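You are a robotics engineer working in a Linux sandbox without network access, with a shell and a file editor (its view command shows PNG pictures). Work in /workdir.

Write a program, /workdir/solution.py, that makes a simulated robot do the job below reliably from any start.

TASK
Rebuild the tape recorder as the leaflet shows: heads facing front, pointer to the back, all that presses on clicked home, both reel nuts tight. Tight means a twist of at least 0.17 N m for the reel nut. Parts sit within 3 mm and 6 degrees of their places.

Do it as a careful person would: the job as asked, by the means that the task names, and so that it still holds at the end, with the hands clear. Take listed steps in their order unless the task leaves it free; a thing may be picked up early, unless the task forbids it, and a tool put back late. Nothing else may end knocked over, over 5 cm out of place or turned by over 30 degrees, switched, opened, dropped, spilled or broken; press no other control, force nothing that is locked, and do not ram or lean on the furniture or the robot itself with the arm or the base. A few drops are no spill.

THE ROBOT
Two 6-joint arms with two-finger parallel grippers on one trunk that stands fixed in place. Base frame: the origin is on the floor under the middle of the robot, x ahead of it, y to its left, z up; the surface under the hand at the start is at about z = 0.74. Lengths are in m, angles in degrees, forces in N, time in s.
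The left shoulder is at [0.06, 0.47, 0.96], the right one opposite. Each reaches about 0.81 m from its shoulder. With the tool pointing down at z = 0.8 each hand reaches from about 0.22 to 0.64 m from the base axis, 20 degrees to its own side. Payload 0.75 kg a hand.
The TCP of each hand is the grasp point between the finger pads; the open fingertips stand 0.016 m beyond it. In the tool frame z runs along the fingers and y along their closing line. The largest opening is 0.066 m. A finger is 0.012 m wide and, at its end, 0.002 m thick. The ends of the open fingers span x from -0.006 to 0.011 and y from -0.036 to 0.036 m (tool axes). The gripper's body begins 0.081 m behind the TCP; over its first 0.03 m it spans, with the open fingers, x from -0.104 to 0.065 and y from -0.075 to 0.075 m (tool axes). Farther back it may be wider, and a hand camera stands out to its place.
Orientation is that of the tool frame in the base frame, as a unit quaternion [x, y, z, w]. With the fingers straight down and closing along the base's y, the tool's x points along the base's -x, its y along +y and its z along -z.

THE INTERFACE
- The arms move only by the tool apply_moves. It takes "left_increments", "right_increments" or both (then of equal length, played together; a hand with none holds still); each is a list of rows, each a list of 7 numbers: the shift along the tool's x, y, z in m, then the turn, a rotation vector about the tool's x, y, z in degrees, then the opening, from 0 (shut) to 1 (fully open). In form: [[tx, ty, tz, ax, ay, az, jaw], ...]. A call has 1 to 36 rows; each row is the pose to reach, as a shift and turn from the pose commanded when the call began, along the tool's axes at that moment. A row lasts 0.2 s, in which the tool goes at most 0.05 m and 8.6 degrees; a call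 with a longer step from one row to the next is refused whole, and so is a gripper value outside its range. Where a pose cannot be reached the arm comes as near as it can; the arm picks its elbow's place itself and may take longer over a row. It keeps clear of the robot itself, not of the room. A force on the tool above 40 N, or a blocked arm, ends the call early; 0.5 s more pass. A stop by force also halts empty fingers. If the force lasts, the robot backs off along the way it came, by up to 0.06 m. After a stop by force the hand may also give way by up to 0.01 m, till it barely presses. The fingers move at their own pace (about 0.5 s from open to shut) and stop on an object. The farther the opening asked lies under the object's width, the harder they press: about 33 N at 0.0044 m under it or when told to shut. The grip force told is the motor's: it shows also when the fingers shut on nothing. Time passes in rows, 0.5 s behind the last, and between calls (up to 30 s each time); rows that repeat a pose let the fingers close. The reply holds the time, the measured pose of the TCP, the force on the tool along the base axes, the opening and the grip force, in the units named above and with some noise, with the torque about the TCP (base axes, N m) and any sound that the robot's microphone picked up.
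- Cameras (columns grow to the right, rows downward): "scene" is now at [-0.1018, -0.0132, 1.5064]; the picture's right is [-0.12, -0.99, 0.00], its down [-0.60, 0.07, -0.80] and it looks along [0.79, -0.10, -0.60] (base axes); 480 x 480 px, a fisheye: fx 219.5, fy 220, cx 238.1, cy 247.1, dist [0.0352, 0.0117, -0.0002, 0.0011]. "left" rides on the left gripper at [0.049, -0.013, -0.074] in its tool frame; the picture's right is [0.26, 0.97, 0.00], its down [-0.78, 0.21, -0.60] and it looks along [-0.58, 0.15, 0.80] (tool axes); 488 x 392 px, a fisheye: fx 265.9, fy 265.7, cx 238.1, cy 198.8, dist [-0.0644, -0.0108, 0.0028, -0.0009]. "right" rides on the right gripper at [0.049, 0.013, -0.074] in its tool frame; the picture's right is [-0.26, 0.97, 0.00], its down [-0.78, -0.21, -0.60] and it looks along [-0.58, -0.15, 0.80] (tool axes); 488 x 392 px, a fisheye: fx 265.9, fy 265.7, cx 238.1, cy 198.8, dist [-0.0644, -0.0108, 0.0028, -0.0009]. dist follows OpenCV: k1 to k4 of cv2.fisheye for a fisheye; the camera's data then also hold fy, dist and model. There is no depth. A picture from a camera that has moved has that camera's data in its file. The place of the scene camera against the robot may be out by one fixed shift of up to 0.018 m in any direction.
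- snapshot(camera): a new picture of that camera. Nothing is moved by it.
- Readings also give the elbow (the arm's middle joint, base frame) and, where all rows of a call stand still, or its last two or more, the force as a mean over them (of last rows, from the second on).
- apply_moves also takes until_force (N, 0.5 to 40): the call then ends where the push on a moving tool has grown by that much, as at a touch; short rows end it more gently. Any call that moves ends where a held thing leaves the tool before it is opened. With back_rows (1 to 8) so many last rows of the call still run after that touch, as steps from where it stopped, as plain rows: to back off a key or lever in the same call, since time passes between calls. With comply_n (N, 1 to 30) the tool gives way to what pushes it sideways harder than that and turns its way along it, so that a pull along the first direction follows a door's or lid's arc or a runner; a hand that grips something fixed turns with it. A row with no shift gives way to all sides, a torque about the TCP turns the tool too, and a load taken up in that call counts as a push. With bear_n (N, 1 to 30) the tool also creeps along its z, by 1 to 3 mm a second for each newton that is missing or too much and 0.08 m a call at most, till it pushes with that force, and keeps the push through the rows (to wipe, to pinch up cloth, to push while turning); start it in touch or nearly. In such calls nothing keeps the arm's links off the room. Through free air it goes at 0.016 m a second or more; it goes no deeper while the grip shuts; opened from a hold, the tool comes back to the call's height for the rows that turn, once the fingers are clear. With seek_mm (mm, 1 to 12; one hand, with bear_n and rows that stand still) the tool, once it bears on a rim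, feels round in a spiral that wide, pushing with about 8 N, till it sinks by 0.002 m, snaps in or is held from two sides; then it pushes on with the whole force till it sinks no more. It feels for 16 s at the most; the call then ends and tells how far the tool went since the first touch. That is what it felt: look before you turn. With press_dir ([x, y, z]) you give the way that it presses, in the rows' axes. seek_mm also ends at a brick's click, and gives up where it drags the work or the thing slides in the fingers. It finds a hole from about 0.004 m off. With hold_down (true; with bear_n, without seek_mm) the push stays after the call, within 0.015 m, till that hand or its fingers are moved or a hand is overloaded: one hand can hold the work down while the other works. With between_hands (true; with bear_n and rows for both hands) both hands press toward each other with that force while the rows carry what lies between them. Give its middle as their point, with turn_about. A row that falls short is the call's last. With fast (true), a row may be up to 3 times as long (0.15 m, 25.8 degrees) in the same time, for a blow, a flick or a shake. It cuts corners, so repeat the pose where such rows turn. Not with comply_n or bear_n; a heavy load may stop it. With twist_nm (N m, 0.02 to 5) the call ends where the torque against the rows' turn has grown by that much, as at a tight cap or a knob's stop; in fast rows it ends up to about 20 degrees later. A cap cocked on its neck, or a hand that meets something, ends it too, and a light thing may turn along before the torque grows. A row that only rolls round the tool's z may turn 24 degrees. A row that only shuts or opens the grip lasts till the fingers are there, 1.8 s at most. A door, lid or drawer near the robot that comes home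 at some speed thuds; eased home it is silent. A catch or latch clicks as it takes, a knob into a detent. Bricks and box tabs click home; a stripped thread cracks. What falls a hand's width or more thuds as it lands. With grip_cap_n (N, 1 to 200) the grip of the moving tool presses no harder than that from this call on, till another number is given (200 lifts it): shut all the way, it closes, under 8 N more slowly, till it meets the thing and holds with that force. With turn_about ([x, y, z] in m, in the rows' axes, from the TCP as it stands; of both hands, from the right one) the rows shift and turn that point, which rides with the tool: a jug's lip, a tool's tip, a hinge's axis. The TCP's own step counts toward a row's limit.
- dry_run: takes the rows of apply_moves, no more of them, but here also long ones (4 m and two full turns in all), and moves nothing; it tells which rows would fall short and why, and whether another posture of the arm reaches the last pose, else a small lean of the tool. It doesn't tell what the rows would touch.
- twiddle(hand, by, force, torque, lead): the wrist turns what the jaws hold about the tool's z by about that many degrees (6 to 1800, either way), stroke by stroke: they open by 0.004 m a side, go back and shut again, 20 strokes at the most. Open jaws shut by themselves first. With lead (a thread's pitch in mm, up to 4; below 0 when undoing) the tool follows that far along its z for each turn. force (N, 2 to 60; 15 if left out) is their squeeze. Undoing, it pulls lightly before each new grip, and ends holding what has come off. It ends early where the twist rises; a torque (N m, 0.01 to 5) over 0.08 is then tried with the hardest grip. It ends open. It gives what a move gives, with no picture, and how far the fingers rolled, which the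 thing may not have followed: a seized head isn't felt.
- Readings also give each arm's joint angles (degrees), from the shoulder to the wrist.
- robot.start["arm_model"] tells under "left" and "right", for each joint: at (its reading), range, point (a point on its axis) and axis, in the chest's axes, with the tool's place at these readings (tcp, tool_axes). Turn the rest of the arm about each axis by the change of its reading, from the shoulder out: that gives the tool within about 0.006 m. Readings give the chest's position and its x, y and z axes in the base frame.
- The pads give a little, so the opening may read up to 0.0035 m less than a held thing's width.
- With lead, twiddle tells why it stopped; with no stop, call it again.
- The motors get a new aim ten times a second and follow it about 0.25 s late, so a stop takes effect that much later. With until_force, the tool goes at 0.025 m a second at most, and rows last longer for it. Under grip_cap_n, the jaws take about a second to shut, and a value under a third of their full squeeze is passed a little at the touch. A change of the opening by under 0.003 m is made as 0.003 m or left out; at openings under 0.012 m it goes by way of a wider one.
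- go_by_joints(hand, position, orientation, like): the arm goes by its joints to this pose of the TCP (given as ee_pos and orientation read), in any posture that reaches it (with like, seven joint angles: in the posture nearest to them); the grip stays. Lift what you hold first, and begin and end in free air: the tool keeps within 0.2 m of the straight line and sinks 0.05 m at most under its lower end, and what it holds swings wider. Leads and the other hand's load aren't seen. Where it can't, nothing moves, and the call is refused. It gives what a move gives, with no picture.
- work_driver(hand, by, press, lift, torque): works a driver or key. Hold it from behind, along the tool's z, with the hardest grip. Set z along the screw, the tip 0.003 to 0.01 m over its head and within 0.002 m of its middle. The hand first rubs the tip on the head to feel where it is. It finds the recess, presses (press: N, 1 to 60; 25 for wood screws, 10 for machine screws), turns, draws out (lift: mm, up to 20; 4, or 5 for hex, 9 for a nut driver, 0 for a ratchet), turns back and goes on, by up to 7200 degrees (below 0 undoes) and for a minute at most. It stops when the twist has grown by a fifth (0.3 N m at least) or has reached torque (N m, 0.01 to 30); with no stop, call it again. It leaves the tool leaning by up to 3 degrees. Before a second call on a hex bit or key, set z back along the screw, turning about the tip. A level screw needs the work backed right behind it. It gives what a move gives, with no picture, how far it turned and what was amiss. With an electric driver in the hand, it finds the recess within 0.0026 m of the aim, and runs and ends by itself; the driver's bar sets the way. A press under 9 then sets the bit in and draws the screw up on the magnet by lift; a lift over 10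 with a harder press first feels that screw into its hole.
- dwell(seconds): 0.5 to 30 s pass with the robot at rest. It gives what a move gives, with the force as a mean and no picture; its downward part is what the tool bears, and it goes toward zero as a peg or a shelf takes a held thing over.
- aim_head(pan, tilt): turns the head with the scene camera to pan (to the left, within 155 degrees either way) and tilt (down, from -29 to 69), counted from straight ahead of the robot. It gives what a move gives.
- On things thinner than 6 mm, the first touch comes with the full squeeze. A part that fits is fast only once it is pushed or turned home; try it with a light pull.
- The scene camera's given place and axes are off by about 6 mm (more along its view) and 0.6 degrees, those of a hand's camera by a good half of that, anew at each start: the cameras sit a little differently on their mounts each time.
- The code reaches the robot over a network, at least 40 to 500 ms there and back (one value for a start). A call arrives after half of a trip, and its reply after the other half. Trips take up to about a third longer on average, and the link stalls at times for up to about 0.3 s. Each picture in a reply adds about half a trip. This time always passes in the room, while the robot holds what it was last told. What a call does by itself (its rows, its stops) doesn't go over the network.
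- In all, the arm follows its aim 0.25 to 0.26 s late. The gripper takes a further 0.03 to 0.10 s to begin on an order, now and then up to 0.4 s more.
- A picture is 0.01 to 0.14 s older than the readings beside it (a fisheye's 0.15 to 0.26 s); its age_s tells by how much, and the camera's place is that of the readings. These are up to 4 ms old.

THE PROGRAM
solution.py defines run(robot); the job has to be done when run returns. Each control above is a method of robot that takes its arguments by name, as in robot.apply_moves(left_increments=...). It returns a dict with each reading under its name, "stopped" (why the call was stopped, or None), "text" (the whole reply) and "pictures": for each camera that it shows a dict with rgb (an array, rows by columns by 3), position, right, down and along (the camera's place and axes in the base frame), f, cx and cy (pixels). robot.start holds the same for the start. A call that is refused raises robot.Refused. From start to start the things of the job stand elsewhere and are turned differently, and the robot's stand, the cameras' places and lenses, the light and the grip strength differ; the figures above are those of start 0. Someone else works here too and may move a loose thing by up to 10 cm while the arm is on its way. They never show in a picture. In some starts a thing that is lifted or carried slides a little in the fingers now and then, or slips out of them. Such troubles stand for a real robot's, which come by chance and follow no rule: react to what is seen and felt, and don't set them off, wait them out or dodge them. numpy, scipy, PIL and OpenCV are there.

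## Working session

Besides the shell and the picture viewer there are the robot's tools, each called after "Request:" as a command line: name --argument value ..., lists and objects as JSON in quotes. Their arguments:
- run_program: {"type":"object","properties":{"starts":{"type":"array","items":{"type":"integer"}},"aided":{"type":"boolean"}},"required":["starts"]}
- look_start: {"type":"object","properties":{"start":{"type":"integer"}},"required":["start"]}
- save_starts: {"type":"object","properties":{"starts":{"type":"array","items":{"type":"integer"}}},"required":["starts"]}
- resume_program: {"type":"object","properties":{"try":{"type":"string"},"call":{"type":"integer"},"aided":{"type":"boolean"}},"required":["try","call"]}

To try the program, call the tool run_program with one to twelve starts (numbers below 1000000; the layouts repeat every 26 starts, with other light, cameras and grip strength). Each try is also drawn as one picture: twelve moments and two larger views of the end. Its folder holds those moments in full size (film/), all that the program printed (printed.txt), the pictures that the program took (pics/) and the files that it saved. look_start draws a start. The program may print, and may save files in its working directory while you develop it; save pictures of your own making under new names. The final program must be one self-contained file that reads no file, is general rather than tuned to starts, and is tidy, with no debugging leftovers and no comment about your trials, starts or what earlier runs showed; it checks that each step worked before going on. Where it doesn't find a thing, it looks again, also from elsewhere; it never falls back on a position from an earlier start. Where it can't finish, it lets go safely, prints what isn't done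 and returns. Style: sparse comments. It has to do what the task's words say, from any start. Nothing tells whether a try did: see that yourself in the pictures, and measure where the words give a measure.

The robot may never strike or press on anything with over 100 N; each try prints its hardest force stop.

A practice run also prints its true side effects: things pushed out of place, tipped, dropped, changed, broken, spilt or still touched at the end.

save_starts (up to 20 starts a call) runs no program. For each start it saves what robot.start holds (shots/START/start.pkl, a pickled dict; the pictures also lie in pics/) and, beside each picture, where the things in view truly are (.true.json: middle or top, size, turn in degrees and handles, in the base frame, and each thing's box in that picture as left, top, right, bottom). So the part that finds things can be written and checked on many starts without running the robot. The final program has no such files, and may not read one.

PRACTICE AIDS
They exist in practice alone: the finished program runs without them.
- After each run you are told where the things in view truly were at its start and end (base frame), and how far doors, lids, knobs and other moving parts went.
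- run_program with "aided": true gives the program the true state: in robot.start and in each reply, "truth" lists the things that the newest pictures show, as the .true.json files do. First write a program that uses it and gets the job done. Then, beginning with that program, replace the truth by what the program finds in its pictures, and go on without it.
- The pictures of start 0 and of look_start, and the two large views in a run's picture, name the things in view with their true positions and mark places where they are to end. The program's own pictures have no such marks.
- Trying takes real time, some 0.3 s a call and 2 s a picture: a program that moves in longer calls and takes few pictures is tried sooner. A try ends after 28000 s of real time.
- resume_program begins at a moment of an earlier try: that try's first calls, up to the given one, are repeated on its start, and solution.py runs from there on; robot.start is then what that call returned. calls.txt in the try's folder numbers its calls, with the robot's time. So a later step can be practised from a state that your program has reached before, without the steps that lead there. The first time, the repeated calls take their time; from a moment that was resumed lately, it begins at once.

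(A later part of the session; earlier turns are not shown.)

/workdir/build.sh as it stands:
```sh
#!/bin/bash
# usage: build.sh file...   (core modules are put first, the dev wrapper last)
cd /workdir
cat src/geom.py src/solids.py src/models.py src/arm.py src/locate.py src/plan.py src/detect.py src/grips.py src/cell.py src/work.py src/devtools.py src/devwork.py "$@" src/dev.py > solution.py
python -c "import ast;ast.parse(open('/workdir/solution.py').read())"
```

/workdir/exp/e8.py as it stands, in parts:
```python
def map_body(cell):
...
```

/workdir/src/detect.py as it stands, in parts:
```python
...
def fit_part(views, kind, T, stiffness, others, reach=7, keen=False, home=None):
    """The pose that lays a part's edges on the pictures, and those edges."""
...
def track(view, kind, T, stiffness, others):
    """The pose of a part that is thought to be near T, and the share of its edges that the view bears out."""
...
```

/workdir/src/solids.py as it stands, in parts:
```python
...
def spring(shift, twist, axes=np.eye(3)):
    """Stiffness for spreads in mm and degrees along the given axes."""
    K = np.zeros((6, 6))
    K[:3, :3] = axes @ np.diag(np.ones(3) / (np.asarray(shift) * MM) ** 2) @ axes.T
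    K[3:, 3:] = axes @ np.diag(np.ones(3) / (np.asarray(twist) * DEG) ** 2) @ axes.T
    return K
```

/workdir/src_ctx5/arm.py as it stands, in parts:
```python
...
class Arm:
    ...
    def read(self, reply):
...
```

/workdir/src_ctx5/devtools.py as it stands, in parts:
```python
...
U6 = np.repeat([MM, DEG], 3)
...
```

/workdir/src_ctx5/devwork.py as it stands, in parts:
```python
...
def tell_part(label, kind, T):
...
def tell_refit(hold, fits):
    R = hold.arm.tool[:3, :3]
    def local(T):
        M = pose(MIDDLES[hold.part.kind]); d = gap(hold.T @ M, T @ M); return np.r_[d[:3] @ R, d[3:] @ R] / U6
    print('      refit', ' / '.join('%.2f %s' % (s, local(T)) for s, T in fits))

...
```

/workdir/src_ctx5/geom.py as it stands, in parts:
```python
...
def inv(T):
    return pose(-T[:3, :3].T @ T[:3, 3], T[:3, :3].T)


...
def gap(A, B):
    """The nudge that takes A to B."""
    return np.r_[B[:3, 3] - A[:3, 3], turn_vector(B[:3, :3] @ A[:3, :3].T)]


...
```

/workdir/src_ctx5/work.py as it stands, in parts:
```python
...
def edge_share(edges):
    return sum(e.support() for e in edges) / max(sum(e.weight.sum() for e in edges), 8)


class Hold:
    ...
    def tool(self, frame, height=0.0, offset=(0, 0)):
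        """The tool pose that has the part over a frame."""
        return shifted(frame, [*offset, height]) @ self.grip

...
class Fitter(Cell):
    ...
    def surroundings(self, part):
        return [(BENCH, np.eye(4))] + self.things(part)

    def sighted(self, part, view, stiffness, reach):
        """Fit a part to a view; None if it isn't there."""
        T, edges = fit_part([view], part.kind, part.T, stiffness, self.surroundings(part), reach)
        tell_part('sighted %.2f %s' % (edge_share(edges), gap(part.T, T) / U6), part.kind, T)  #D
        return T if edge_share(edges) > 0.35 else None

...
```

```bash
cd /workdir && cat src/grips.py src/cell.py
```

```text
# ---------------------------------------------------------------- choosing grips

# Where the fingers can take each kind: heading (degrees), middle and width (mm).
HOLDS = {
    **dict.fromkeys(HEADS, [(a, (-1.2, 0, 10.5), 15.4) for a in (0, 180)] + [(a, (-3, 0, 10.5), 18.2) for a in (90, 270)]),
    'cover': [(a, (0, 0, 7.5), 37.4) for a in (90, 270)], 'pinch roller': [(0, (0, 0, 7), 26)],
    'guide roller': [(0, (0, 0, 7), 19.5)], 'cap': [(0, (0, 0, 6), 14.7)], 'knob': [(0, (0, 0, 9.5), 22)],
    'platform': [(0, (0, 0, 6.5), 52.2)], 'nut': [(0, (0, 0, 9), 24.4)],
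    **{kind: [(a + b, (*ring(0, 0, 2.5, 0, 1, a * DEG)[0, :2], 6), width) for a in (0, 120, 240) for b in (0, 180)]
       for kind, width in zip(REELS, (56, 43.8))}}
ROUND = [kind for kind in HOLDS if len(HOLDS[kind]) == 1]
PICK_GAP, DROP_GAP = 0.011, 0.007
REGRIP_COST = 2.0


def spins(n, first=0.0):
    return np.array([pose(R=about_z(first + 2 * np.pi * i / n)) for i in range(n)])


def grips_of(kind, cramped):
    """Tool poses in the part's frame, the widths that they hold and their cost; off-centre ones too if cramped."""
    holds = [(about_z(a * DEG), middle, width, 0) for a, middle, width in HOLDS[kind]]
    if RADII[kind] < 0.025:
        low, high = POINTS[kind][:, 2].min() / MM, POINTS[kind][:, 2].max() / MM
        holds.append((turn(X * np.pi / 2), (0, 0, (low + high) / 2), high - low, 1.0))
    elif kind == 'cover' and cramped:
        holds += [(R @ turn(X * a * DEG), (0, 0, 9), width, 2.0) for R, _, width, _ in holds for a in (14, -14)]
    offsets = [(0, 0, 0)] + cramped * [(x, 0, z) for x, z in ((0, 3), (3.5, 0), (-3.5, 0), (3.5, 3), (-3.5, 3))]
    leans = [facing(0, a * DEG) for a in range(-180, 180, 5)]
    table = [(pose(np.array(middle) * MM - R @ L @ (PAD + np.array(d) * MM), R @ L), width * MM, cost + 0.25 * np.linalg.norm(d))
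             for R, middle, width, cost in holds for d in offsets for L in leans]
    return [np.array(column) for column in zip(*table)]


def handling(arm, frames, grips, widths, relief, slack):
    """The cost of holding a part at each of these poses by each grip."""
    upward = frames[:, None, 2:3, :3] @ grips[:, :3, :3]
    i, j = np.nonzero((upward[..., 0, 2] < -0.15) & (np.abs(upward[..., 0, 1]) < 0.65))
    tools = frames[i] @ grips[j]
    cost = posture_cost(arm, tools) + (np.arccos(-tools[:, 2, 2].clip(-1, 1)) / (45 * DEG)) ** 2 + 8 * tools[:, 2, 1] ** 2
    cost += 1.5 * (1 + tools[:, 2, :3] @ arm.gaze) ** 2
    for width in np.unique(widths):
        live = np.isfinite(cost) & (widths[j] == width)
        cost[live] += room_cost(relief, tools[live], min(width + slack, JAW))
    table = np.full(upward.shape[:2], np.inf)
    table[i, j] = cost
    return table


def free_spots(kind, relief, between):
    """Level places where a part can be put down; `between` is the y that both arms reach equally."""
    grid = np.stack(np.meshgrid(np.arange(-0.17, 0.125, 0.01), np.arange(-0.36, 0.365, 0.01), [0]), -1).reshape(-1, 3)
    around = grid[:, None] + np.vstack([ring(0, 0, r, 0, 24) for r in np.linspace(0, min(RADII[kind], 0.027) + 0.012, 8)])
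    heights = relief.height(around, 1)
    grid[:, 2] = heights.max(1)
    grid = grid[np.ptp(heights, axis=1) < 0.0002]
    wishes = [(-0.155, between + d, 0) for d in (0, 0.07, -0.07)]
    wishes += [(x, s * y, 0) for x, y in ((-0.13, 0.22), (-0.02, 0.21), (-0.12, 0.32)) for s in (1, -1)]
    if kind in HEADS:
        wishes += [(x, y, DECK * MM) for x, y in ((-0.09, 0.06), (-0.09, -0.045), (0.005, 0.118), (0.005, -0.118))]
    spots = []
    for wish in wishes:
        level = grid[np.abs(grid[:, 2] - wish[2]) < 0.0002]
        if len(level):
            spots.append(level[np.linalg.norm(level - wish, axis=1).argmin()])
    return np.unique(spots, axis=0)


def layovers(kind, spots, relief):
    """Poses in which a part can be left, as groups of equivalent frames."""
    if kind in HEADS:
        ways = [[S[:3, :3] @ turn(X * a * DEG)] for a in (90, -90, 180) for S in spins(24)]
    elif kind not in ROUND:
        ways = [[S[:3, :3]] for S in spins(24)]
    else:
        ways = [spins(24)[:, :3, :3]]
        if RADII[kind] < 0.02:
            ways += [S[:3, :3] @ about_y(np.pi / 2) @ spins(4)[:, :3, :3] for S in spins(12)]
    groups = [[resting(kind, R, p[2] / MM, p, Z) for R in way] for p in spots for way in ways]
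    if RADII[kind] > 0.03:
        sole = POINTS[kind] * [1.08, 1.08, 0]
        sole = (sole[::3, None] + (sole[None, ::5] - sole[::3, None]) * np.linspace(0, 1, 9)[:, None, None, None]).reshape(-1, 3)
        groups = [g for g in groups if np.ptp(relief.height(apply(g[0], sole), 1)) < 0.0002]
    return np.array([T for g in groups for T in g]).reshape(-1, 4, 4), np.cumsum([0] + [len(g) for g in groups])[:-1]


def plan_move(arms, part, seats, relief, between, whim, cramped=False):
    """The next pick and place toward one of the seats: arm, grasp, release, width, and whether it ends seated."""
    kind, T = part.kind, part.T
    grips, widths, extra = grips_of(kind, cramped)
    turns = spins(24, np.arctan2(T[2, 1], T[2, 0])) if kind in ROUND else spins(1)
    here = T @ turns
    ends = turns if kind == 'knob' else spins(1 if kind in HEADS else 2 if kind == 'cover' else 24)
    there = np.concatenate([seat @ ends for seat in seats])
    start = np.array([handling(arm, here, grips, widths, relief, DROP_GAP if cramped else PICK_GAP) for arm in arms]) + extra
    start += whim((2, 1, len(grips)))
    used = (extra < 0.1) | np.isfinite(start).any((0, 1))
    grips, widths, extra, start = grips[used], widths[used], extra[used], start[..., used]
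    goal = np.array([handling(arm, there, grips, widths, relief, DROP_GAP) for arm in arms]) + 2 * extra
    goal += whim((2, 1, len(grips))) + 1.5 * (1 + grips[:, 2, 2])
    direct = start + (goal if kind == 'knob' else goal.min(1, keepdims=True))
    a, k, g = np.unravel_index(direct.argmin(), direct.shape)
    cost = np.inf if kind == 'knob' and part.tilt > 50 * DEG else direct.min()
    move = arms[a], here[k] @ grips[g], there[k if kind == 'knob' else goal[a, :, g].argmin()] @ grips[g], widths[g], True
    if cost > REGRIP_COST + goal.min() + start.min():
        frames, first = layovers(kind, free_spots(kind, relief, between), relief)
        if len(first):
            each = np.array([handling(arm, frames, grips, widths, relief, PICK_GAP) for arm in arms])
            rest = np.minimum.reduceat(each, first, axis=1) + whim((1, len(first), 1))
            onward = goal.min(1)
            for _ in range(3):
                value = REGRIP_COST + (rest + onward[:, None] + extra).min((0, 2))
                onward = np.minimum(onward, (rest + value[:, None]).min(1))
            total = start.min(1)[:, None] + rest + value[:, None]
            if total.min() < cost:
                cost = total.min()
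                a, n, g = np.unravel_index(total.argmin(), total.shape)
                frame = frames[first[n] + each[a, first[n]:np.r_[first, len(frames)][n + 1], g].argmin()]
                move = arms[a], here[start[a, :, g].argmin()] @ grips[g], frame @ grips[g], widths[g], False
    if np.isfinite(cost):
        print('   plan %s cost %.1f %s %s w %.0f' % (kind, cost, move[0].name, 'SEAT' if move[4] else 'rest', move[3] / MM), describe(move[1]), '->', describe(move[2]), 'cramped' * cramped)  #D
        return (*move, DROP_GAP if cramped else PICK_GAP)
    if cramped:
        raise Trouble('no hand can take the %s to its place' % kind)
    return plan_move(arms, part, seats, relief, between, whim, True)


# ---------------------------------------------------------------- looking and moving about

HAND_POINTS = np.vstack([both_sides(TIP_POINTS, JAW), both_sides(SHANK_POINTS, JAW), BODY_POINTS])
FACINGS = np.array([facing(h * DEG, a * DEG) for h in range(-180, 180, 15) for a in (-45, -35, -25, -12, 0, 12, 25, 35, 45)])
TOUR = [np.array([x, y * side, 0]) * MM for side in (1, -1) for x, y in (
    (-170, 0), (-180, 150), (-180, 290), (-170, 420), (-40, 400), (110, 380), (130, 230), (-20, 230))]
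NOOKS = [np.array(p) * MM for p in ((-50, 70, DECK), (-50, -70, DECK), (50, 70, DECK), (50, -70, DECK),
                                    (160, 110, 0), (160, -110, 0), (0, 500, 0), (0, -500, 0))]
HOLDERS = [np.array([*p, 16]) * MM for p in STANDS + SLOTS]


def touching(point, tips):
    """Tool poses of all facings that have the tool's points `tips` at a point."""
    tools = np.tile(np.eye(4), (len(FACINGS), 1, 1))
    tools[:, :3, :3] = FACINGS
    tools[:, :3, 3] = point - (FACINGS @ np.asarray(tips)[..., None])[..., 0]
    return tools


def raised(tools, height):
    return tools + pose(Z * height) - np.eye(4)


class Cell:
    """The two arms and what is known about the bench."""

    def __init__(self, robot):
        bench = find_bench(View(robot.start['pictures']['scene']))
        self.arms, self.between = [Arm(robot, name, bench) for name in ('left', 'right')], -bench[1, 3]
        self.backdrop = [([box(195, 400, -220, 220, TABLE, 320, WHITE, trust=0)], np.eye(4))]
        self.loose, self.fitted = [], []
        self.wanted = [kind for kind, seats, _, _ in STEPS for _ in seats]
        self.last_seen = {}
        for arm in self.arms:
            view = View(robot.start['pictures'][arm.name])
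            arm.find_mount(view)
            locate(arm, arm.placed(view))

    def things(self, but=None):
        return self.backdrop + [part.placed for part in self.loose + self.fitted if part is not but]

    def relief(self, but=None):
        return Relief([(BENCH, np.eye(4))] + self.things(but))

    def park(self, arm):
        if not arm.parked:
            goal = arm.base @ pose([0.33, arm.side * 0.45, 0.98], facing(0))
            arm.follow(route(arm, goal, self.relief(), HAND_POINTS, 0.04), jaw=1.0)
            arm.parked = True

    def travel(self, arm, goal, opening=JAW, hold=None):
        for other in self.arms:
            if other is not arm:
                self.park(other)
        arm.parked = False
        if hold:
            path = route(arm, goal, self.relief(hold.part), np.vstack([HAND_POINTS, hold.outline]), 0.025)
        else:
            path = route(arm, goal, self.relief(), HAND_POINTS, 0.035)
        if not arm.follow(path, jaw=0.0 if hold else opening / JAW) and arm.reply['stopped']:
            raise Trouble('the %s hand was stopped on its way' % arm.name)
        tell(arm, 'travel miss %s' % (gap(goal, arm.tool) / U6))  #D

    def look(self, arm, hold=None):
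        """A picture from the hand's camera, located on the bench."""
        view = arm.picture()
        bare = list(view.riders)
        if hold:
            view.riders.append((BULKS[hold.part.kind], inv(hold.grip @ arm.mount)))
        before = view.T  #D
        view.support = locate(arm, view, others=self.things(hold and hold.part))
        view.riders = bare
        noted_view(self, arm, view, before, hold)  #D
        return view

    def look_at(self, p, distance, taken=()):
        """A view of a point from a handy direction that differs from those taken; None if there is none."""
        relief, options = self.relief(), []
        for arm in self.arms:
            gaze = unit(PAD + X * 0.008 - arm.mount[:3, 3])
            tools, rays = touching(p, arm.mount[:3, 3] + gaze * distance), FACINGS @ gaze
            cost = posture_cost(arm, tools) + room_cost(relief, raised(tools, -0.01), JAW) + 0.5 * arm.parked
            cost += (np.arccos(-rays[:, 2]) / (20 * DEG) - 1.1) ** 2 + 0.3 * np.nan_to_num(np.abs(arm.joints(tools) - arm.q)).max(1)
            cost += 0.5 * unit(rays * [1, 1, 0]) @ unit(p * [1, 0.6, 0])
            cost += 10 * (cast(p + Z * 0.02, -rays, [(BENCH, np.eye(4))] + self.backdrop)[3] >= 0)
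            for view in taken:
                cost += 3 * np.exp(-((rays - unit(p - view.T[:3, 3])) ** 2).sum(1) / 0.2)
            options.append((cost.min(), arm, tools[cost.argmin()]))
        cost, arm, tool = min(options, key=lambda o: o[0])
        if np.isfinite(cost):
            self.travel(arm, tool)
            view = self.look(arm)
            return view if view.support else None

    def views(self, points, distance, taken=()):
        views = []
        for p in points:
            near = [v for v in [*taken, *views] if angle(p - v.T[:3, 3], v.T[:3, 2]) < 25 * DEG]
            views += filter(None, [self.look_at(p, distance, near)])
        return views

    def take_stock(self, views, hints=()):
        """Bring the list of loose parts up to date with these views."""
        sights = [Sight(view, self.backdrop + [part.placed for part in self.fitted]) for view in views]

        def gone(part):
            chosen = [s for s in best_sights(sights, part.middle) if s.shows(part.middle, RADII[part.kind]) > 0.8]
            return chosen and max(s.worth(part.kind, part.T) for s in chosen) < 0.15 * part.evidence

        self.last_seen.update({part.kind: part.middle for part in self.loose if gone(part)})
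        kept = [part for part in self.loose if not gone(part)]
        found = find_parts(sights, sorted(set(self.wanted)), kept, hints)
        tell_stock(self, kept, found)  #D
        self.loose = sort_out(kept + found, self.wanted)

    def survey(self):
        views = [self.look_at(p, 0.24) for p in TOUR]
        views = [view for view in views if view]
        if not views:
            raise Trouble('the bench is not in sight')
        self.backdrop = [(LEAFLET, find_leaflet(views))]
        self.take_stock(views, HOLDERS)

    def inspect(self, part):
        """Find a part anew in close views."""
        views = self.views([part.middle] * 2, 0.165)
        if views:
            self.last_seen[part.kind] = part.middle
            self.loose.remove(part)
            self.take_stock(views, [part.middle])
        for other in self.loose:
            other.inspected |= np.linalg.norm(other.middle - part.middle) < 0.015

    def search(self, kind):
        """Look for a missing kind, first where it was last seen."""
        def missing():
            return all(part.kind != kind for part in self.loose)
        last, taken = self.last_seen.get(kind, NOOKS[4]), []
        points = [last] * 2 + 2 * sorted(TOUR + NOOKS, key=lambda p: np.linalg.norm(p - last))
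        for i in range(0, len(points), 2):
            if not missing():
                return
            taken += self.views(points[i:i + 2], 0.22, taken)
            self.take_stock(taken[-3:], HOLDERS * (kind in HEADS + REELS))
        if missing():
            raise Lost('the %s is nowhere to be seen' % kind)

    def choose(self, kind):
        """A loose part of this kind whose place is well known."""
        for _ in range(12):
            self.search(kind)
            part = min((p for p in self.loose if p.kind == kind), key=lambda p: (not p.inspected, p.tilt))
            if part.inspected:
                return part
            self.inspect(part)
        raise Lost('the %s cannot be made out' % kind)


class Lost(Exception):
    """The job cannot go on."""
```

```bash
cd /workdir && cat src/work.py src/devtools.py src/devwork.py src/dev.py exp/e7.py exp/e8.py
```

```text
# ---------------------------------------------------------------- picking and fitting

def edge_share(edges):
    return sum(e.support() for e in edges) / max(sum(e.weight.sum() for e in edges), 8)


class Hold:
    """A part in a hand; `grip` is the tool's pose in the part's frame."""

    def __init__(self, arm, part, grip):
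        self.arm, self.part, self.grip = arm, part, grip

    @property
    def T(self):
        return self.arm.tool @ inv(self.grip)

    @property
    def outline(self):
        ends = np.vstack([s.points[s.ends] for s in BULKS[self.part.kind]])
        points = ends[:, 0] + (ends[:, 1] - ends[:, 0]) * np.linspace(0, 1, 7)[:, None, None]
        return apply(inv(self.grip), points.reshape(-1, 3))

    def tool(self, frame, height=0.0, offset=(0, 0)):
        """The tool pose that has the part over a frame."""
        return shifted(frame, [*offset, height]) @ self.grip

    def offset(self, frame):
        return self.T[:3, 3] - frame[:3, 3]

    def refit(self, view, others):
        """See how the part sits in the fingers; it may have slid."""
        fits = []
        for shift, twist, reach, handicap in (((0.7, 0.15, 0.35), (0.4, 0.8, 0.6), 7, 0), ((3, 0.3, 2), (1.5, 5, 2), 16, 0.12)):
            T, edges = fit_part([view], self.part.kind, self.T, spring(shift, twist, self.arm.tool[:3, :3]), others, reach)
            fits.append((edge_share(edges) - handicap, T))
        share, T = max(fits, key=lambda f: f[0])
        tell_refit(self, fits)  #D
        if share > 0.4:
            self.grip = inv(T) @ self.arm.tool


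class Fitter(Cell):
    """Takes the parts to their seats."""

    def __init__(self, robot):
        super().__init__(robot)
        self.hold, self.dice = None, np.random.default_rng(0)

    def surroundings(self, part):
        return [(BENCH, np.eye(4))] + self.things(part)

    def sighted(self, part, view, stiffness, reach):
        """Fit a part to a view; None if it isn't there."""
        T, edges = fit_part([view], part.kind, part.T, stiffness, self.surroundings(part), reach)
        tell_part('sighted %.2f %s' % (edge_share(edges), gap(part.T, T) / U6), part.kind, T)  #D
        return T if edge_share(edges) > 0.35 else None

    def pick(self, part, arm, grasp, width, slack):
        grip = inv(part.T) @ grasp
        self.travel(arm, shifted(grasp, Z * 0.035))
        view = self.look(arm)
        play = 0.02 if part.level else 1.0
        spin = 0.02 if part.kind in ROUND and part.kind != 'knob' and abs(part.T[2, 2]) > 0.9 else 3
        T = self.sighted(part, view, spring((2, 2, 0.5 * play), (play, play, spin)), 10)
        if T is None:
            part.inspected = False
            raise Trouble('the %s is not where it was' % part.kind)
        part.put(T)
        grasp = T @ grip
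        arm.go(shifted(grasp, Z * 0.018), jaw=min((width + slack) / JAW, 1), rest=2)
        arm.settle(shifted(grasp, Z * 0.018), 0.0012, 2)
        arm.go(grasp, 0.008, free=False)
        if np.linalg.norm(gap(grasp, arm.tool)[:3]) < 0.004:
            arm.settle(grasp, 0.0015, 2, free=False)
        part.inspected = False
        miss = gap(grasp, arm.tool)[:3]
        tell(arm, 'at the grasp %s' % (miss / MM))  #D
        if np.linalg.norm(miss) > 0.0035:
            raise Trouble('the fingers did not get round the %s' % part.kind)
        arm.grip(0)
        tell(arm, 'shut')  #D
        if not -0.005 < arm.opening - width < 0.003:
            raise Trouble('the fingers did not get hold of the %s' % part.kind)
        arm.width = arm.opening
        d = gap(pose(PAD), inv(grasp) @ arm.tool @ pose(PAD)) * [1, 0, 1, 0, 1, 0]
        self.hold = hold = Hold(arm, part, grip @ nudged(pose(PAD), d) @ pose(-PAD))
        arm.go(shifted(arm.tool, Z * 0.016), 0.006, free=False, rest=0)
        arm.go(shifted(arm.tool, Z * 0.016))
        hold.refit(self.look(arm, hold), self.surroundings(part))

    def let_go(self):
        hold, self.hold = self.hold, None
        arm = hold.arm
        arm.follow([arm.q], free=False)
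        hold.part.put(hold.T)
        arm.grip(arm.opening + DROP_GAP)
        tell(arm, 'let go')  #D
        arm.go(shifted(arm.tool, Z * 0.02), 0.007, free=False, rest=0)
        self.rise(arm, 0.015)

    def rise(self, arm, height, **options):
        path = arm.line(shifted(arm.tool, Z * height), 0.01)
        path = path[~np.isnan(path).any(1)]
        if len(path):
            arm.follow(path, **options)

    def set_down(self, frame):
        hold = self.hold
        self.travel(hold.arm, hold.tool(frame, 0.02), hold=hold)
        hold.refit(self.look(hold.arm, hold), self.surroundings(hold.part))
        hold.arm.go(hold.tool(frame, -0.001), 0.006, free=False, rest=2)
        tell(hold.arm, 'set down %s' % (hold.offset(frame) / MM))  #D
        self.let_go()

    def peck(self, frame, entry, tries):
        """Dip the part toward its seat here and there until it sinks onto its post."""
        hold, arm = self.hold, self.hold.arm
        grid = np.stack(np.meshgrid(*[np.linspace(-0.003, 0.003, 31)] * 2), -1).reshape(-1, 2)
        belief = np.exp(-0.5 * (grid ** 2).sum(1) / 0.0009 ** 2)
        near = np.exp(-0.5 * ((grid[:, None] - grid) ** 2).sum(-1) / 0.0006 ** 2)
        lag = np.zeros(2)
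        for _ in range(tries):
            aim, here = grid[(near @ belief).argmax()], hold.offset(frame)[:2]
            way = [(here, 3), (aim - lag, 3), (aim - lag, 2.5)] + [(aim - lag, z) for z in (1, -1, -3, -5.5)]
            arm.follow(arm.joints([nudged(hold.tool(frame, entry + z * MM, p), -arm.drift) for p, z in way]), free=False)
            landed = hold.offset(frame)
            tell(arm, 'peck %s aim %s landed %s' % (hold.part.kind, aim / MM, (landed - Z * entry) / MM))  #D
            if landed[2] < entry - 0.0028:
                return True
            lag += 0.3 * (landed[:2] - aim)
            belief *= 1 - 0.9 * np.exp(-0.5 * ((grid - landed[:2]) ** 2).sum(1) / 0.0005 ** 2)
        return False

    def seek(self, frame, entry):
        hold, arm = self.hold, self.hold.arm
        arm.go(hold.tool(frame, entry + 0.003), free=False)
        arm.settle(hold.tool(frame, entry + 0.002), 0.0008, 2)
        arm.send([arm.aim] * 3, [0] * 3, bear_n=8, seek_mm=3, press_dir=list(-arm.aim[2, :3]))
        tell(arm, 'seek %s' % ((hold.offset(frame) - Z * entry) / MM))  #D
        return hold.offset(frame)[2] < entry - 0.0028

    def engage(self, frame, entry):
        """Bring the held part onto its post."""
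        hold, arm = self.hold, self.hold.arm
        self.travel(arm, hold.tool(frame, entry + 0.012), hold=hold)
        for attempt in range(5):
            hold.refit(self.look(arm, hold), self.surroundings(hold.part))
            tell_part('over', hold.part.kind, hold.T)  #D
            arm.settle(hold.tool(frame, entry + 0.004), 0.001, 3)
            if self.seek(frame, entry) if attempt % 2 else self.peck(frame, entry, 8):
                return
            arm.go(shifted(arm.tool, Z * 0.012), 0.006, free=False)
            arm.settle(hold.tool(frame, entry + 0.012), 0.001, 3)
        raise Trouble('the %s does not go onto its post' % hold.part.kind)

    def push(self, arm, goal, forces):
        """Push down ever harder until something clicks."""
        for force in forces:
            if arm.sounds.count('snap'):
                break
            done = arm.follow(arm.line(goal), push=-Z * force, free=False, rest=2)
            tell(arm, 'push %d %s' % (force, gap(goal, arm.tool)[:3] / MM))  #D
            if not done:
                break
        return 'snap' in arm.sounds

    def thumb(self, part):
        """Press a part home with the fingertips."""
        opening = 0.024 if part.kind == 'platform' else 0.0
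        top = apply(part.T, MIDDLES[part.kind] * [1, 1, 2])
        tips = [4.3 * MM, 0, 0.016] - np.outer(np.sign(FACINGS[:, 2, 0].round(2)) * 4.9 * MM, X)
        tools, relief = touching(top, tips), self.relief()
        lean = (np.arccos(-tools[:, 2, 2].clip(-1, 1)) / (35 * DEG)) ** 2
        cost = np.array([posture_cost(arm, tools) + room_cost(relief, raised(tools, 0.001), opening) + lean + 0.5 * arm.parked
                         + 0.3 * np.nan_to_num(np.abs(arm.joints(tools) - arm.q)).max(1) for arm in self.arms])
        if not np.isfinite(cost.min()):
            raise Trouble('no hand can press on the %s' % part.kind)
        a, k = np.unravel_index(cost.argmin(), cost.shape)
        arm, tool = self.arms[a], tools[k]
        self.travel(arm, shifted(tool, Z * 0.025))
        self.look(arm)
        arm.go(shifted(tool, Z * 0.02), jaw=opening / JAW, rest=3)
        arm.settle(shifted(tool, Z * 0.005), 0.001, 3)
        clicked = self.push(arm, tool, (6, 14, 20, 25))
        arm.follow([arm.q], free=False)
        self.rise(arm, 0.03, free=False)
        return arm, clicked

    def mount(self, frame, entry, clicks):
        hold, arm, part = self.hold, self.hold.arm, self.hold.part
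        arm.sounds.clear()
        self.engage(frame, entry)
        axis = hold.offset(frame)[:2]
        arm.go(hold.tool(frame, -0.001, axis), 0.005, free=False)
        tell(arm, 'down %s' % (hold.offset(frame) / MM))  #D
        clicked = clicks and self.push(arm, hold.tool(frame, -0.002, axis), (8, 13, 18))
        if not clicks and hold.offset(frame)[2] > 0.002:
            self.push(arm, hold.tool(frame, -0.002, axis), (6,))
        self.let_go()
        self.check_seat(arm, part, frame)
        if clicks and not clicked:
            arm, clicked = self.thumb(part)
            self.check_seat(arm, part, frame)
        tell(arm, 'MOUNTED %s clicked %s' % (part.kind, clicked))  #D

    def check_seat(self, arm, part, frame):
        part.put(frame)
        arm.grip(JAW)
        spin = 0.02 if part.kind in ROUND and part.kind != 'knob' else 3
        T = self.sighted(part, self.look(arm), spring((1, 1, 0.3), (0.5, 0.5, spin)), 7)
        if T is None or np.linalg.norm(gap(frame, T)[:2]) > 0.0025:
            raise Trouble('the %s is not on its seat' % part.kind)

    def put_aside(self):
        """Leave the held part on a free spot, as it is held."""
        hold = self.hold
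        kind, relief = hold.part.kind, self.relief(hold.part)
        frames = np.array([resting(kind, R @ hold.T[:3, :3], p[2] / MM, p, Z)
                           for p in free_spots(kind, relief, self.between) if p[2] < 0.001 for R in spins(24)[:, :3, :3]])
        cost = handling(hold.arm, raised(frames, 0.002), hold.grip[None], np.array([hold.arm.opening]), relief, DROP_GAP)
        self.set_down(frames[cost.argmin()])

    def recover(self):
        """Get the hands empty and off the work."""
        if self.hold and self.hold.arm.width:
            try:
                self.put_aside()
            except Trouble:
                pass
        if self.hold:
            part, p = self.hold.part, self.hold.T[:3, 3]
            part.put(pose([*p[:2], self.relief(part).height(p, 0)]))
            self.hold = None
        for arm in self.arms:
            if not arm.parked:
                if arm.jaw == 0:
                    arm.grip(arm.opening + DROP_GAP)
                self.rise(arm, 0.03, free=False)

    def fit(self, kind, seats, entry, clicks):
        """Bring one part of this kind to one of the seats; gives that seat."""
        troubles = 0
        for _ in range(14):
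            try:
                part = self.choose(kind)
                arm, grasp, release, width, final, slack = plan_move(
                    self.arms, part, seats, self.relief(), self.between, lambda shape: self.dice.random(shape) * 0.4 * troubles)
                frame = release @ inv(grasp) @ part.T
                self.pick(part, arm, grasp, width, slack)
                if not final:
                    self.set_down(frame)
                    continue
                self.mount(frame, entry * MM, clicks)
                self.loose.remove(part)
                self.fitted.append(part)
                self.wanted.remove(kind)
                return min(range(len(seats)), key=lambda i: np.linalg.norm(seats[i][:3, 3] - frame[:3, 3]))
            except Trouble as trouble:
                print('Trying again: %s.' % trouble)
                troubles += 1
                self.recover()
        raise Lost('the %s could not be fitted' % kind)

np.set_printoptions(precision=1, suppress=True, linewidth=220)
U6 = np.repeat([MM, DEG], 3)

def describe(T):
    z = T[:3, 2]
    return '%s hd %d lean %+d' % ((apply(T, PAD) / MM).round().astype(int), np.arctan2(-T[0, 1], T[1, 1]) / DEG, np.arccos(np.clip(-z[2], -1, 1)) / DEG * (1 if T[2, 0] < 0 else -1))

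NAMES = {'black head': 'erase', 'red head': 'record', 'blue head': 'play', 'cover': 'cover', 'pinch roller': 'pinch', 'guide roller': 'guide',
         'cap': 'cap', 'knob': 'knob', 'platform': 'platform', 'red reel': 'red tape', 'silver reel': 'silver', 'nut': 'nut'}

def start_number():
    import os
    return int(os.getcwd().split('start')[-1])

def mode():
    return start_number() // 26

def true_origin():
    import os, pickle
    if not hasattr(true_origin, 'O'):
        b = -CELL.arms[0].base[:3, :3].T @ CELL.arms[0].base[:3, 3]
        b = inv(CELL.arms[0].stand(CELL.arms[0].errors))[:3, 3] / 2 + inv(CELL.arms[1].stand(CELL.arms[1].errors))[:3, 3] / 2
        return np.array([0.4765 if b[0] < .5 else 0.5265, round(b[1] / .025) * .025, 0.7513])

def tell(arm, label=''):
    r = arm.reply
    tail = r['text'].split('head pan, tilt')[1].split('\n', 1)[1:]
    tail = ' '.join(tail).replace('\n', ' / ')
    print(DEV.n, 't%.0f' % r['t'], arm.name[0], label, 'F', arm.force.round(), 'open %.1f' % (arm.opening / MM), tail and '| ' + tail)

def tell_part(label, kind, T):
    P = POINTS[kind]
    c = apply(T, (P.min(0) + P.max(0)) / 2)
    line = '      %s %s at %s yaw %.0f tilt %.0f' % (label, kind, c / MM, np.arctan2(T[1, 0], T[0, 0]) / DEG, angle(T[:3, 2], Z) / DEG)
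    things = [t for t in DEV.truth or [] if NAMES[kind] in t['name']]
    if things:
        t = min(things, key=lambda t: np.linalg.norm(np.array(t['centre']) - true_origin() - c))
        line += ' TRUE off %s yaw %.0f tilt %.0f' % ((np.array(t['centre']) - true_origin() - c) / MM, wrap((t['yaw'] + 90) * DEG) / DEG, t['tilt'])
    print(line)

def tell_refit(hold, fits):
    R = hold.arm.tool[:3, :3]
    def local(T):
        M = pose(MIDDLES[hold.part.kind]); d = gap(hold.T @ M, T @ M); return np.r_[d[:3] @ R, d[3:] @ R] / U6
    print('      refit', ' / '.join('%.2f %s' % (s, local(T)) for s, T in fits))

def tell_stock(cell, kept, found):
    for p in cell.loose:
        if p not in kept: print('      gone', p.kind, p.middle / MM)
    for p in found: tell_part('found %.0f lead %.2f' % (p.evidence, p.lead), p.kind, p.T)

def noted_view(cell, arm, view, before, hold):
    print(DEV.n, 'look', arm.name[0], 'sup %.2f' % view.support, 'corr', gap(before, view.T) / U6)
    DEV.note('view', {'label': hold.part.kind if hold else ''}, dict(T=view.T, tool=arm.tool, mount=arm.mount, q=arm.q, opening=arm.opening, support=view.support,
             held=hold and (hold.part.kind, hold.T), parts=[(p.kind, p.T) for p in cell.loose + cell.fitted], leaflet=cell.backdrop[0][1]))


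# ---- development logging wrapper ----
import pickle as _pickle, time as _time, traceback as _tb, sys as _sys


class _Logged:
    def __init__(self, robot):
        self._r = robot
        self.start = robot.start
        self.Refused = robot.Refused
        self._f = open('log.pkl', 'wb')
        self.n = 0
        self.truth = robot.start.get('truth')
        self.note('start', {}, robot.start)

    def note(self, name, kw, res):
        _pickle.dump((self.n, name, kw, res), self._f)
        self._f.flush()

    def keep(self, cell):
        st = {k: v for k, v in vars(cell).items() if k not in ('arms', 'loose', 'fitted', 'backdrop', 'hold')}
        st['arms'] = [{k: v for k, v in vars(a).items() if k != 'robot'} for a in cell.arms]
        st['parts'] = [[vars(p) for p in l] for l in (cell.loose, cell.fitted)]
        st['leaflet'] = cell.backdrop[0][1]
        _pickle.dump(st, open('keep_%d.pkl' % self.n, 'wb'))

    def back(self, path):
        st = _pickle.load(open(path, 'rb'))
        def make(cls, d):
            o = cls.__new__(cls); vars(o).update(d); return o
        arms = [make(Arm, dict(d, robot=self)) for d in st.pop('arms')]
        loose, fitted = [[make(Part, d) for d in l] for l in st.pop('parts')]
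        return make(Fitter, dict(st, arms=arms, loose=loose, fitted=fitted, hold=None, backdrop=[(LEAFLET, st['leaflet'])]))

    def __getattr__(self, name):
        def call(**kw):
            try:
                res = getattr(self._r, name)(**kw)
            except self.Refused as e:
                self.note('refused ' + name, kw, str(e))
                raise
            self.n += 1
            if isinstance(res, dict) and res.get('truth'): self.truth = res['truth']
            self.note(name, kw, res)
            return res
        return call


_run = run


def run(robot):
    global DEV
    DEV = _Logged(robot)
    out, _sys.stdout = _sys.stdout, open('out.txt', 'w', buffering=1)
    t0, c0 = _time.time(), _time.process_time()
    try:
        _run(DEV)
    except Exception:
        _tb.print_exc(file=_sys.stdout)
        print(_tb.format_exc()[-600:], file=out)
    _sys.stdout = out
    print('real %.0f cpu %.0f calls %d' % (_time.time() - t0, _time.process_time() - c0, DEV.n))

def run(robot):
    global CELL
    CELL = cell = Fitter(robot)
    cell.survey()
    print('loose', len(cell.loose))
    steps = [STEPS[:4], STEPS[4:8], STEPS[8:11]][mode() % 3]
    for kind, seats, entry, clicks in steps:
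        seats = list(seats)
        while seats:
            print('=====', kind); DEV.keep(cell)
            try:
                seats.pop(cell.fit(kind, seats, entry, clicks))
            except Lost as e:
                print('LOST', e); break
    for arm in cell.arms: cell.park(arm)
    DEV.keep(cell)

def map_body(cell):
    import pickle
    rng = np.random.default_rng(0); out = []
    for arm in cell.arms:
        n = 0
        while n < 130:
            R = facing(rng.uniform(-np.pi, np.pi), rng.uniform(-65, 65) * DEG)
            T = pose([rng.uniform(.2, .36), rng.uniform(-.2, .25) * arm.side, rng.uniform(.75, .86)], R)
            q = wrap(arm.unchain(T))
            w = apply(T, [0, 0, -HAND])
            if not ((q > JOINT_LOW) & (q < JOINT_HIGH)).all() or np.hypot(*w[:2]) > .22: continue
            n += 1
            q0 = arm.unchain(arm.aim)
            path = q0 + (q - q0) * (1 - (1 - np.arange(1, 37) / 36) ** 1.8)[:, None]
            rows = [[*S[:3, 3], *(turn_vector(S[:3, :3]) / DEG), 1.0] for S in [inv(arm.aim) @ arm.chain(p) for p in path]]
            try: r = DEV.dry_run(**{arm.name + '_increments': np.round(rows, 6).tolist()})
            except DEV.Refused as e: print('refused', e); continue
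            out.append((arm.name, path, r['text'] if isinstance(r, dict) else r))
            if n < 4: print(out[-1][2])
    pickle.dump(out, open('body.pkl', 'wb'))


def best_stroke(self, frame, arms):
    grips, widths, extra = grips_of('nut', False)
    keep = (extra == 0) & (grips[:, 2, 2] < -0.6)
    grips, widths = grips[keep], widths[keep]
    frames, best = frame @ spins(36)[::-1], (-np.inf,)
    for arm in arms:
        cost = handling(arm, frames, grips, widths, self.relief(), 0.008)
        worst = cost.copy()
        for n in range(1, 16):
            worst = np.maximum(worst, np.roll(cost, -n, 0))
            merit = np.log(n) - 0.35 * worst
            i, g = np.unravel_index(merit.argmax(), merit.shape)
            if merit[i, g] > best[0]:
                best = merit[i, g], arm, inv(frame) @ frames[i] @ grips[g], n * 10 * DEG, worst[i, g]
    print('stroke', best[1].name, describe(frame @ best[2]), 'span', best[3] / DEG, 'cost', best[4])
    return best[1:4]


def run(robot):
    global CELL
    CELL = self = DEV.back('/workdir/runs/010_start54/keep_198.pkl')
    map_body(self)
    kind, seats, entry, _ = STEPS[-1]
    frame, entry = seats[1], entry * MM
    part = self.choose(kind)
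    arm, grasp, release, width, final, slack = plan_move(self.arms, part, [frame], self.relief(), self.between, np.zeros)
    self.pick(part, arm, grasp, width, slack)
    hold = self.hold
    best_stroke(self, frame, self.arms)
    frame = release @ inv(hold.grip)
    frame = pose(seats[1][:3, 3], about_z(np.arctan2(frame[1, 0], frame[0, 0])))
    self.travel(arm, hold.tool(frame, entry + 0.012), hold=hold)
    hold.refit(self.look(arm, hold), self.surroundings(hold.part))
    tell_part('over', kind, hold.T)
    arm.settle(hold.tool(frame, entry + 0.004), 0.001, 3)
    self.peck(frame, entry, 4)
    self.look(arm, hold); tell_part('pecked', kind, hold.T)
    DEV.hold = None
    self.let_go()
    self.look(arm); tell_part('left', kind, part.T)
    part.put(shifted(frame, Z * (part.T[2, 3] - frame[2, 3])))
    DEV.keep(self)
    self.loose.remove(part)
    frame = shifted(seats[1], Z * (part.T[2, 3] - frame[2, 3]))
    arm, grip, span = best_stroke(self, frame, self.arms)
    self.travel(arm, shifted(frame @ grip, Z * 0.03))
    self.look(arm)
    for i in range(8):
        arm.go(shifted(frame @ grip, Z * 0.015), jaw=0.033 / JAW, rest=2) if i == 0 else None
        arm.go(frame @ grip, 0.008, free=False)
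        arm.settle(frame @ grip, 0.0012, 2, free=False)
        tell(arm, 'at %s' % (gap(frame @ grip, arm.tool) / U6))
        arm.grip(0)
        tell(arm, 'shut torque %s' % (arm.torque * 100))
        def at(a, h=0): return nudged(shifted(frame, Z * h) @ pose(R=about_z(-a)) @ grip, -arm.drift)
        turns = np.linspace(0, span, int(span / (7.5 * DEG)) + 2)[1:]
        arm.follow(arm.joints([at(a, -0.001) for a in turns]), free=False, twist_nm=0.2)
        tell(arm, 'turned %s torque %s' % (gap(at(span), arm.tool) / U6, arm.torque * 100))
        arm.grip(0.033)
        arm.follow(arm.joints([at(a) for a in np.r_[turns[::-1][1:], 0]]), free=False)
        view = self.look(arm)
        T, edges = fit_part([view], kind, frame, spring((1, 1, 1.5), (1, 1, 0.02)), self.surroundings(part), 7)
        tell_part('seen %.2f' % edge_share(edges), kind, T)
        frame = shifted(frame, Z * (T[2, 3] - frame[2, 3]))
```

```bash
cd /workdir && cp -r src src_ctx6 && python - <<'E'
import re
p='src/work.py'; s=open(p).read()
a=s.index("def edge_share"); b=s.index("class Hold")
s=s[:a]+"SEEN = 0.42\n\n\n"+s[b:]
a=s.index("        fits = []\n        for shift"); b=s.index("class Fitter")
s=s[:a]+'''        play = spring((1.5, 0.2, 1.5), (0.5, 1.2, 0.7), self.arm.tool[:3, :3])
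        T, share = track(view, self.part.kind, self.T, play, others)
        tell_refit(self, [(share, T)])  #D
        if share > SEEN:
            self.grip = inv(T) @ self.arm.tool


'''+s[b:]
a=s.index("    def sighted"); b=s.index("    def pick")
s=s[:a]+'''    def sighted(self, part, view, stiffness):
        """Fit a part to a view; None if it isn't there."""
        T, share = track(view, part.kind, part.T, stiffness, self.surroundings(part))
        tell_part('sighted %.2f %s' % (share, gap(part.T, T) / U6), part.kind, T)  #D
        return T if share > SEEN else None

'''+s[b:]
s=s.replace("spring((2, 2, 0.5 * play), (play, play, spin)), 10)","spring((1.5, 1.5, 0.2 + 0.3 * play), (play, play, spin)))")
s=s.replace("spring((1, 1, 0.3), (0.5, 0.5, spin)), 7)","spring((1.5, 1.5, 0.2), (0.2, 0.2, spin)))")
open(p,'w').write(s)
p='exp/e8.py'; s=open(p).read()
s=s[s.index("def best_stroke"):].replace("    map_body(self)\n","")
s=s.replace("""        T, edges = fit_part([view], kind, frame, spring((1, 1, 1.5), (1, 1, 0.02)), self.surroundings(part), 7)
        tell_part('seen %.2f' % edge_share(edges), kind, T)""","""        T, share = track(view, kind, frame, spring((0.7, 0.7, 1.5), (0.5, 0.5, 0.02)), self.surroundings(part))
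        tell_part('seen %.2f' % share, kind, T)""")
open(p,'w').write("\n\n"+s)
E
grep -n "spin" src/work.py | head; ./build.sh exp/e8.py; ls runs/010_start54 | head -30; tail -30 runs/010_start54/out.txt | cut -c1-200
```

```text
61:        spin = 0.02 if part.kind in ROUND and part.kind != 'knob' and abs(part.T[2, 2]) > 0.9 else 3
62:        T = self.sighted(part, view, spring((1.5, 1.5, 0.2 + 0.3 * play), (play, play, spin)))
207:        spin = 0.02 if part.kind in ROUND and part.kind != 'knob' else 3
208:        T = self.sighted(part, self.look(arm), spring((1.5, 1.5, 0.2), (0.2, 0.2, spin)))
217:                           for p in free_spots(kind, relief, self.between) if p[2] < 0.001 for R in spins(24)[:, :3, :3]])
calls.txt
film
film.png
keep_138.pkl
keep_169.pkl
keep_198.pkl
keep_35.pkl
keep_77.pkl
log.pkl
out.txt
pics
printed.txt
solution.py
      sighted 0.64 [ 0.1 -0.2  0.9  0.  -0.3  0.3] red reel at [52.3 67.8 87.2] yaw 45 tilt 0 TRUE off [ 1.2  0.2 -0.5] yaw 45 tilt 0
169 t358 l MOUNTED red reel clicked False F [ 3. -2. -4.] open 65.9 
===== silver reel
171 t370 r travel miss [-0.2 -0.1  0.4 -0.  -0.2  0.2] F [-11.   1.   2.] open 65.9 
172 look r sup 0.84 corr [-1.2 -0.3 -0.7  0.1  0.1  0. ]
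173 t374 r travel miss [ 0.9  0.5  1.7  0.2 -0.  -0.2] F [ 7.  2. -3.] open 65.9 
174 look r sup 0.97 corr [ 0.4  0.5  0.2 -0.2  0.2 -0.1]
      found 26501 lead 1.00 silver reel at [  65.7 -318.5   14.9] yaw 20 tilt 0 TRUE off [ 0.8  0.5 -1.2] yaw 20 tilt 0
      found 1558 lead 0.17 nut at [ 121.6 -402.6   -4.6] yaw 180 tilt 180
      found 1981 lead 0.05 nut at [  97.6 -480.2   -4.6] yaw -180 tilt 180
      found 301 lead 0.38 nut at [ 101.8 -397.2    0.7] yaw -89 tilt 90
   plan silver reel cost 1.5 right SEAT w 44 [  65 -321   16] hd -100 lean -25 -> [ 51 -70  87] hd -120 lean -25 
175 t390 r travel miss [-0.4  0.4 -0.9 -0.4  0.1  0.2] F [11.  2. -3.] open 65.9 
176 look r sup 0.98 corr [-0.3 -0.1 -0.4 -0.  -0.1 -0. ]
      sighted 0.72 [ 0.2 -0.5 -0.  -0.  -0.  -0.1] silver reel at [  66.  -318.9   14.9] yaw 20 tilt 0 TRUE off [ 0.5  0.9 -1.2] yaw 20 tilt 0
181 t397 r at the grasp [-0.2 -0.7  0.6] F [-8. -3.  3.] open 55.1 
182 t398 r shut F [-7. -1.  2.] open 42.2 
185 look r sup 0.99 corr [ 0.1  0.1 -0.2  0.  -0.  -0. ]
      refit 0.76 [ 1.3 -0.1  1.2  0.1  0.3 -0.4] / 0.64 [ 1.3 -0.1  1.3  0.2  0.3 -0.4]
186 t405 r travel miss [ 1.2  0.1  3.3  0.3  0.  -0. ] F [-12. -10.  -1.] open 42.2 
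187 look r sup 0.84 corr [-1.3  0.7  1.4  0.4 -0.1  0.3]
      refit 0.69 [-0.1 -0.   0.2  0.5 -0.6  0.1] / 0.57 [-0.1  0.   0.2  0.6 -0.7  0.1]
      over silver reel at [ 52.8 -68.6 124.6] yaw 0 tilt 1 TRUE off [ 0.7 -0.4 -0.9] yaw 0 tilt 0
189 t409 r peck silver reel aim [0. 0.] landed [-0.6  0.9 -4.9] F [1. 1. 2.] open 42.2 
190 t410 r down [0.1 2.  2.2] F [3. 2. 6.] open 42.2 
191 t411 r push 6 [1.2 1.2 3.7] F [-2. -2. 13.] open 42.2 
193 t414 r let go F [ 4.  3. -0.] open 49.2 
197 look r sup 0.79 corr [-0.5 -0.1 -1.1 -0.1 -0.1 -0.1]
      sighted 0.78 [ 0.5  0.4  1.2  0.2  0.6 -0. ] silver reel at [ 52.8 -67.7  87.5] yaw -0 tilt 1 TRUE off [ 0.7 -0.3 -0.8] yaw 0 tilt 0
197 t417 r MOUNTED silver reel clicked False F [ 9.  7. -3.] open 65.9 
```

Request:
resume_program --try "010_start54" --call 198 --aided true

```text
start 54: the program ran to its end; ended at 565 s after 82 calls; force stops 0; side effects: none; picture: runs/012_start54/film.png
truly, at the start (base frame, m): guide roller middle [0.373, -0.125, 0.758], turned 89.0 degrees; guide roller middle [0.375, -0.308, 0.758], turned -63.0 degrees; rubber pinch roller middle [0.319, -0.187, 0.754], turned 98.0 degrees; reel platform middle [0.653, 0.237, 0.757], turned -86.0 degrees; reel platform middle [0.706, -0.148, 0.746], turned 137.0 degrees; red tape reel middle [0.593, 0.343, 0.765], turned -110.0 degrees; empty silver reel middle [0.593, -0.293, 0.765], turned -70.0 degrees; black erase head middle [0.472, 0.315, 0.766], turned -90.0 degrees; red record head middle [0.472, 0.277, 0.766], turned -90.0 degrees; blue play head middle [0.472, 0.353, 0.766], turned -90.0 degrees; head cover middle [0.374, 0.147, 0.758], turned 87.0 degrees; roller cap middle [0.318, 0.022, 0.747], turned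 81.0 degrees; roller cap middle [0.303, -0.122, 0.745], turned 77.0 degrees; roller cap middle [0.492, -0.332, 0.756], turned 25.0 degrees; speed knob middle [0.31, 0.268, 0.751], turned -99.0 degrees; reel nut middle [0.4, -0.184, 0.758], turned 97.0 degrees
truly, at the end (base frame, m): rubber pinch roller middle [0.319, -0.187, 0.754], turned 98.0 degrees; reel platform middle [0.579, 0.093, 0.827], turned -31.0 degrees; reel platform middle [0.579, -0.043, 0.827], turned 166.0 degrees; red tape reel middle [0.58, 0.093, 0.838], turned -45.0 degrees; empty silver reel middle [0.58, -0.043, 0.838], turned -89.0 degrees; blue play head middle [0.472, 0.353, 0.766], turned -90.0 degrees; head cover middle [0.374, 0.147, 0.758], turned 87.0 degrees; roller cap middle [0.318, 0.022, 0.747], turned 81.0 degrees; speed knob middle [0.31, 0.268, 0.751], turned -99.0 degrees; reel nut middle [0.579, -0.043, 0.855], turned -178.0 degrees; tape recorder deck middle [0.527, 0.025, 0.803], turned -90.0 degrees; teal job board middle [0.497, 0.025, 0.753], turned -90.0 degrees; tape recorder leaflet middle [0.889, 0.031, 0.873], turned -98.0 degrees
real 264 cpu 13 calls 82
```

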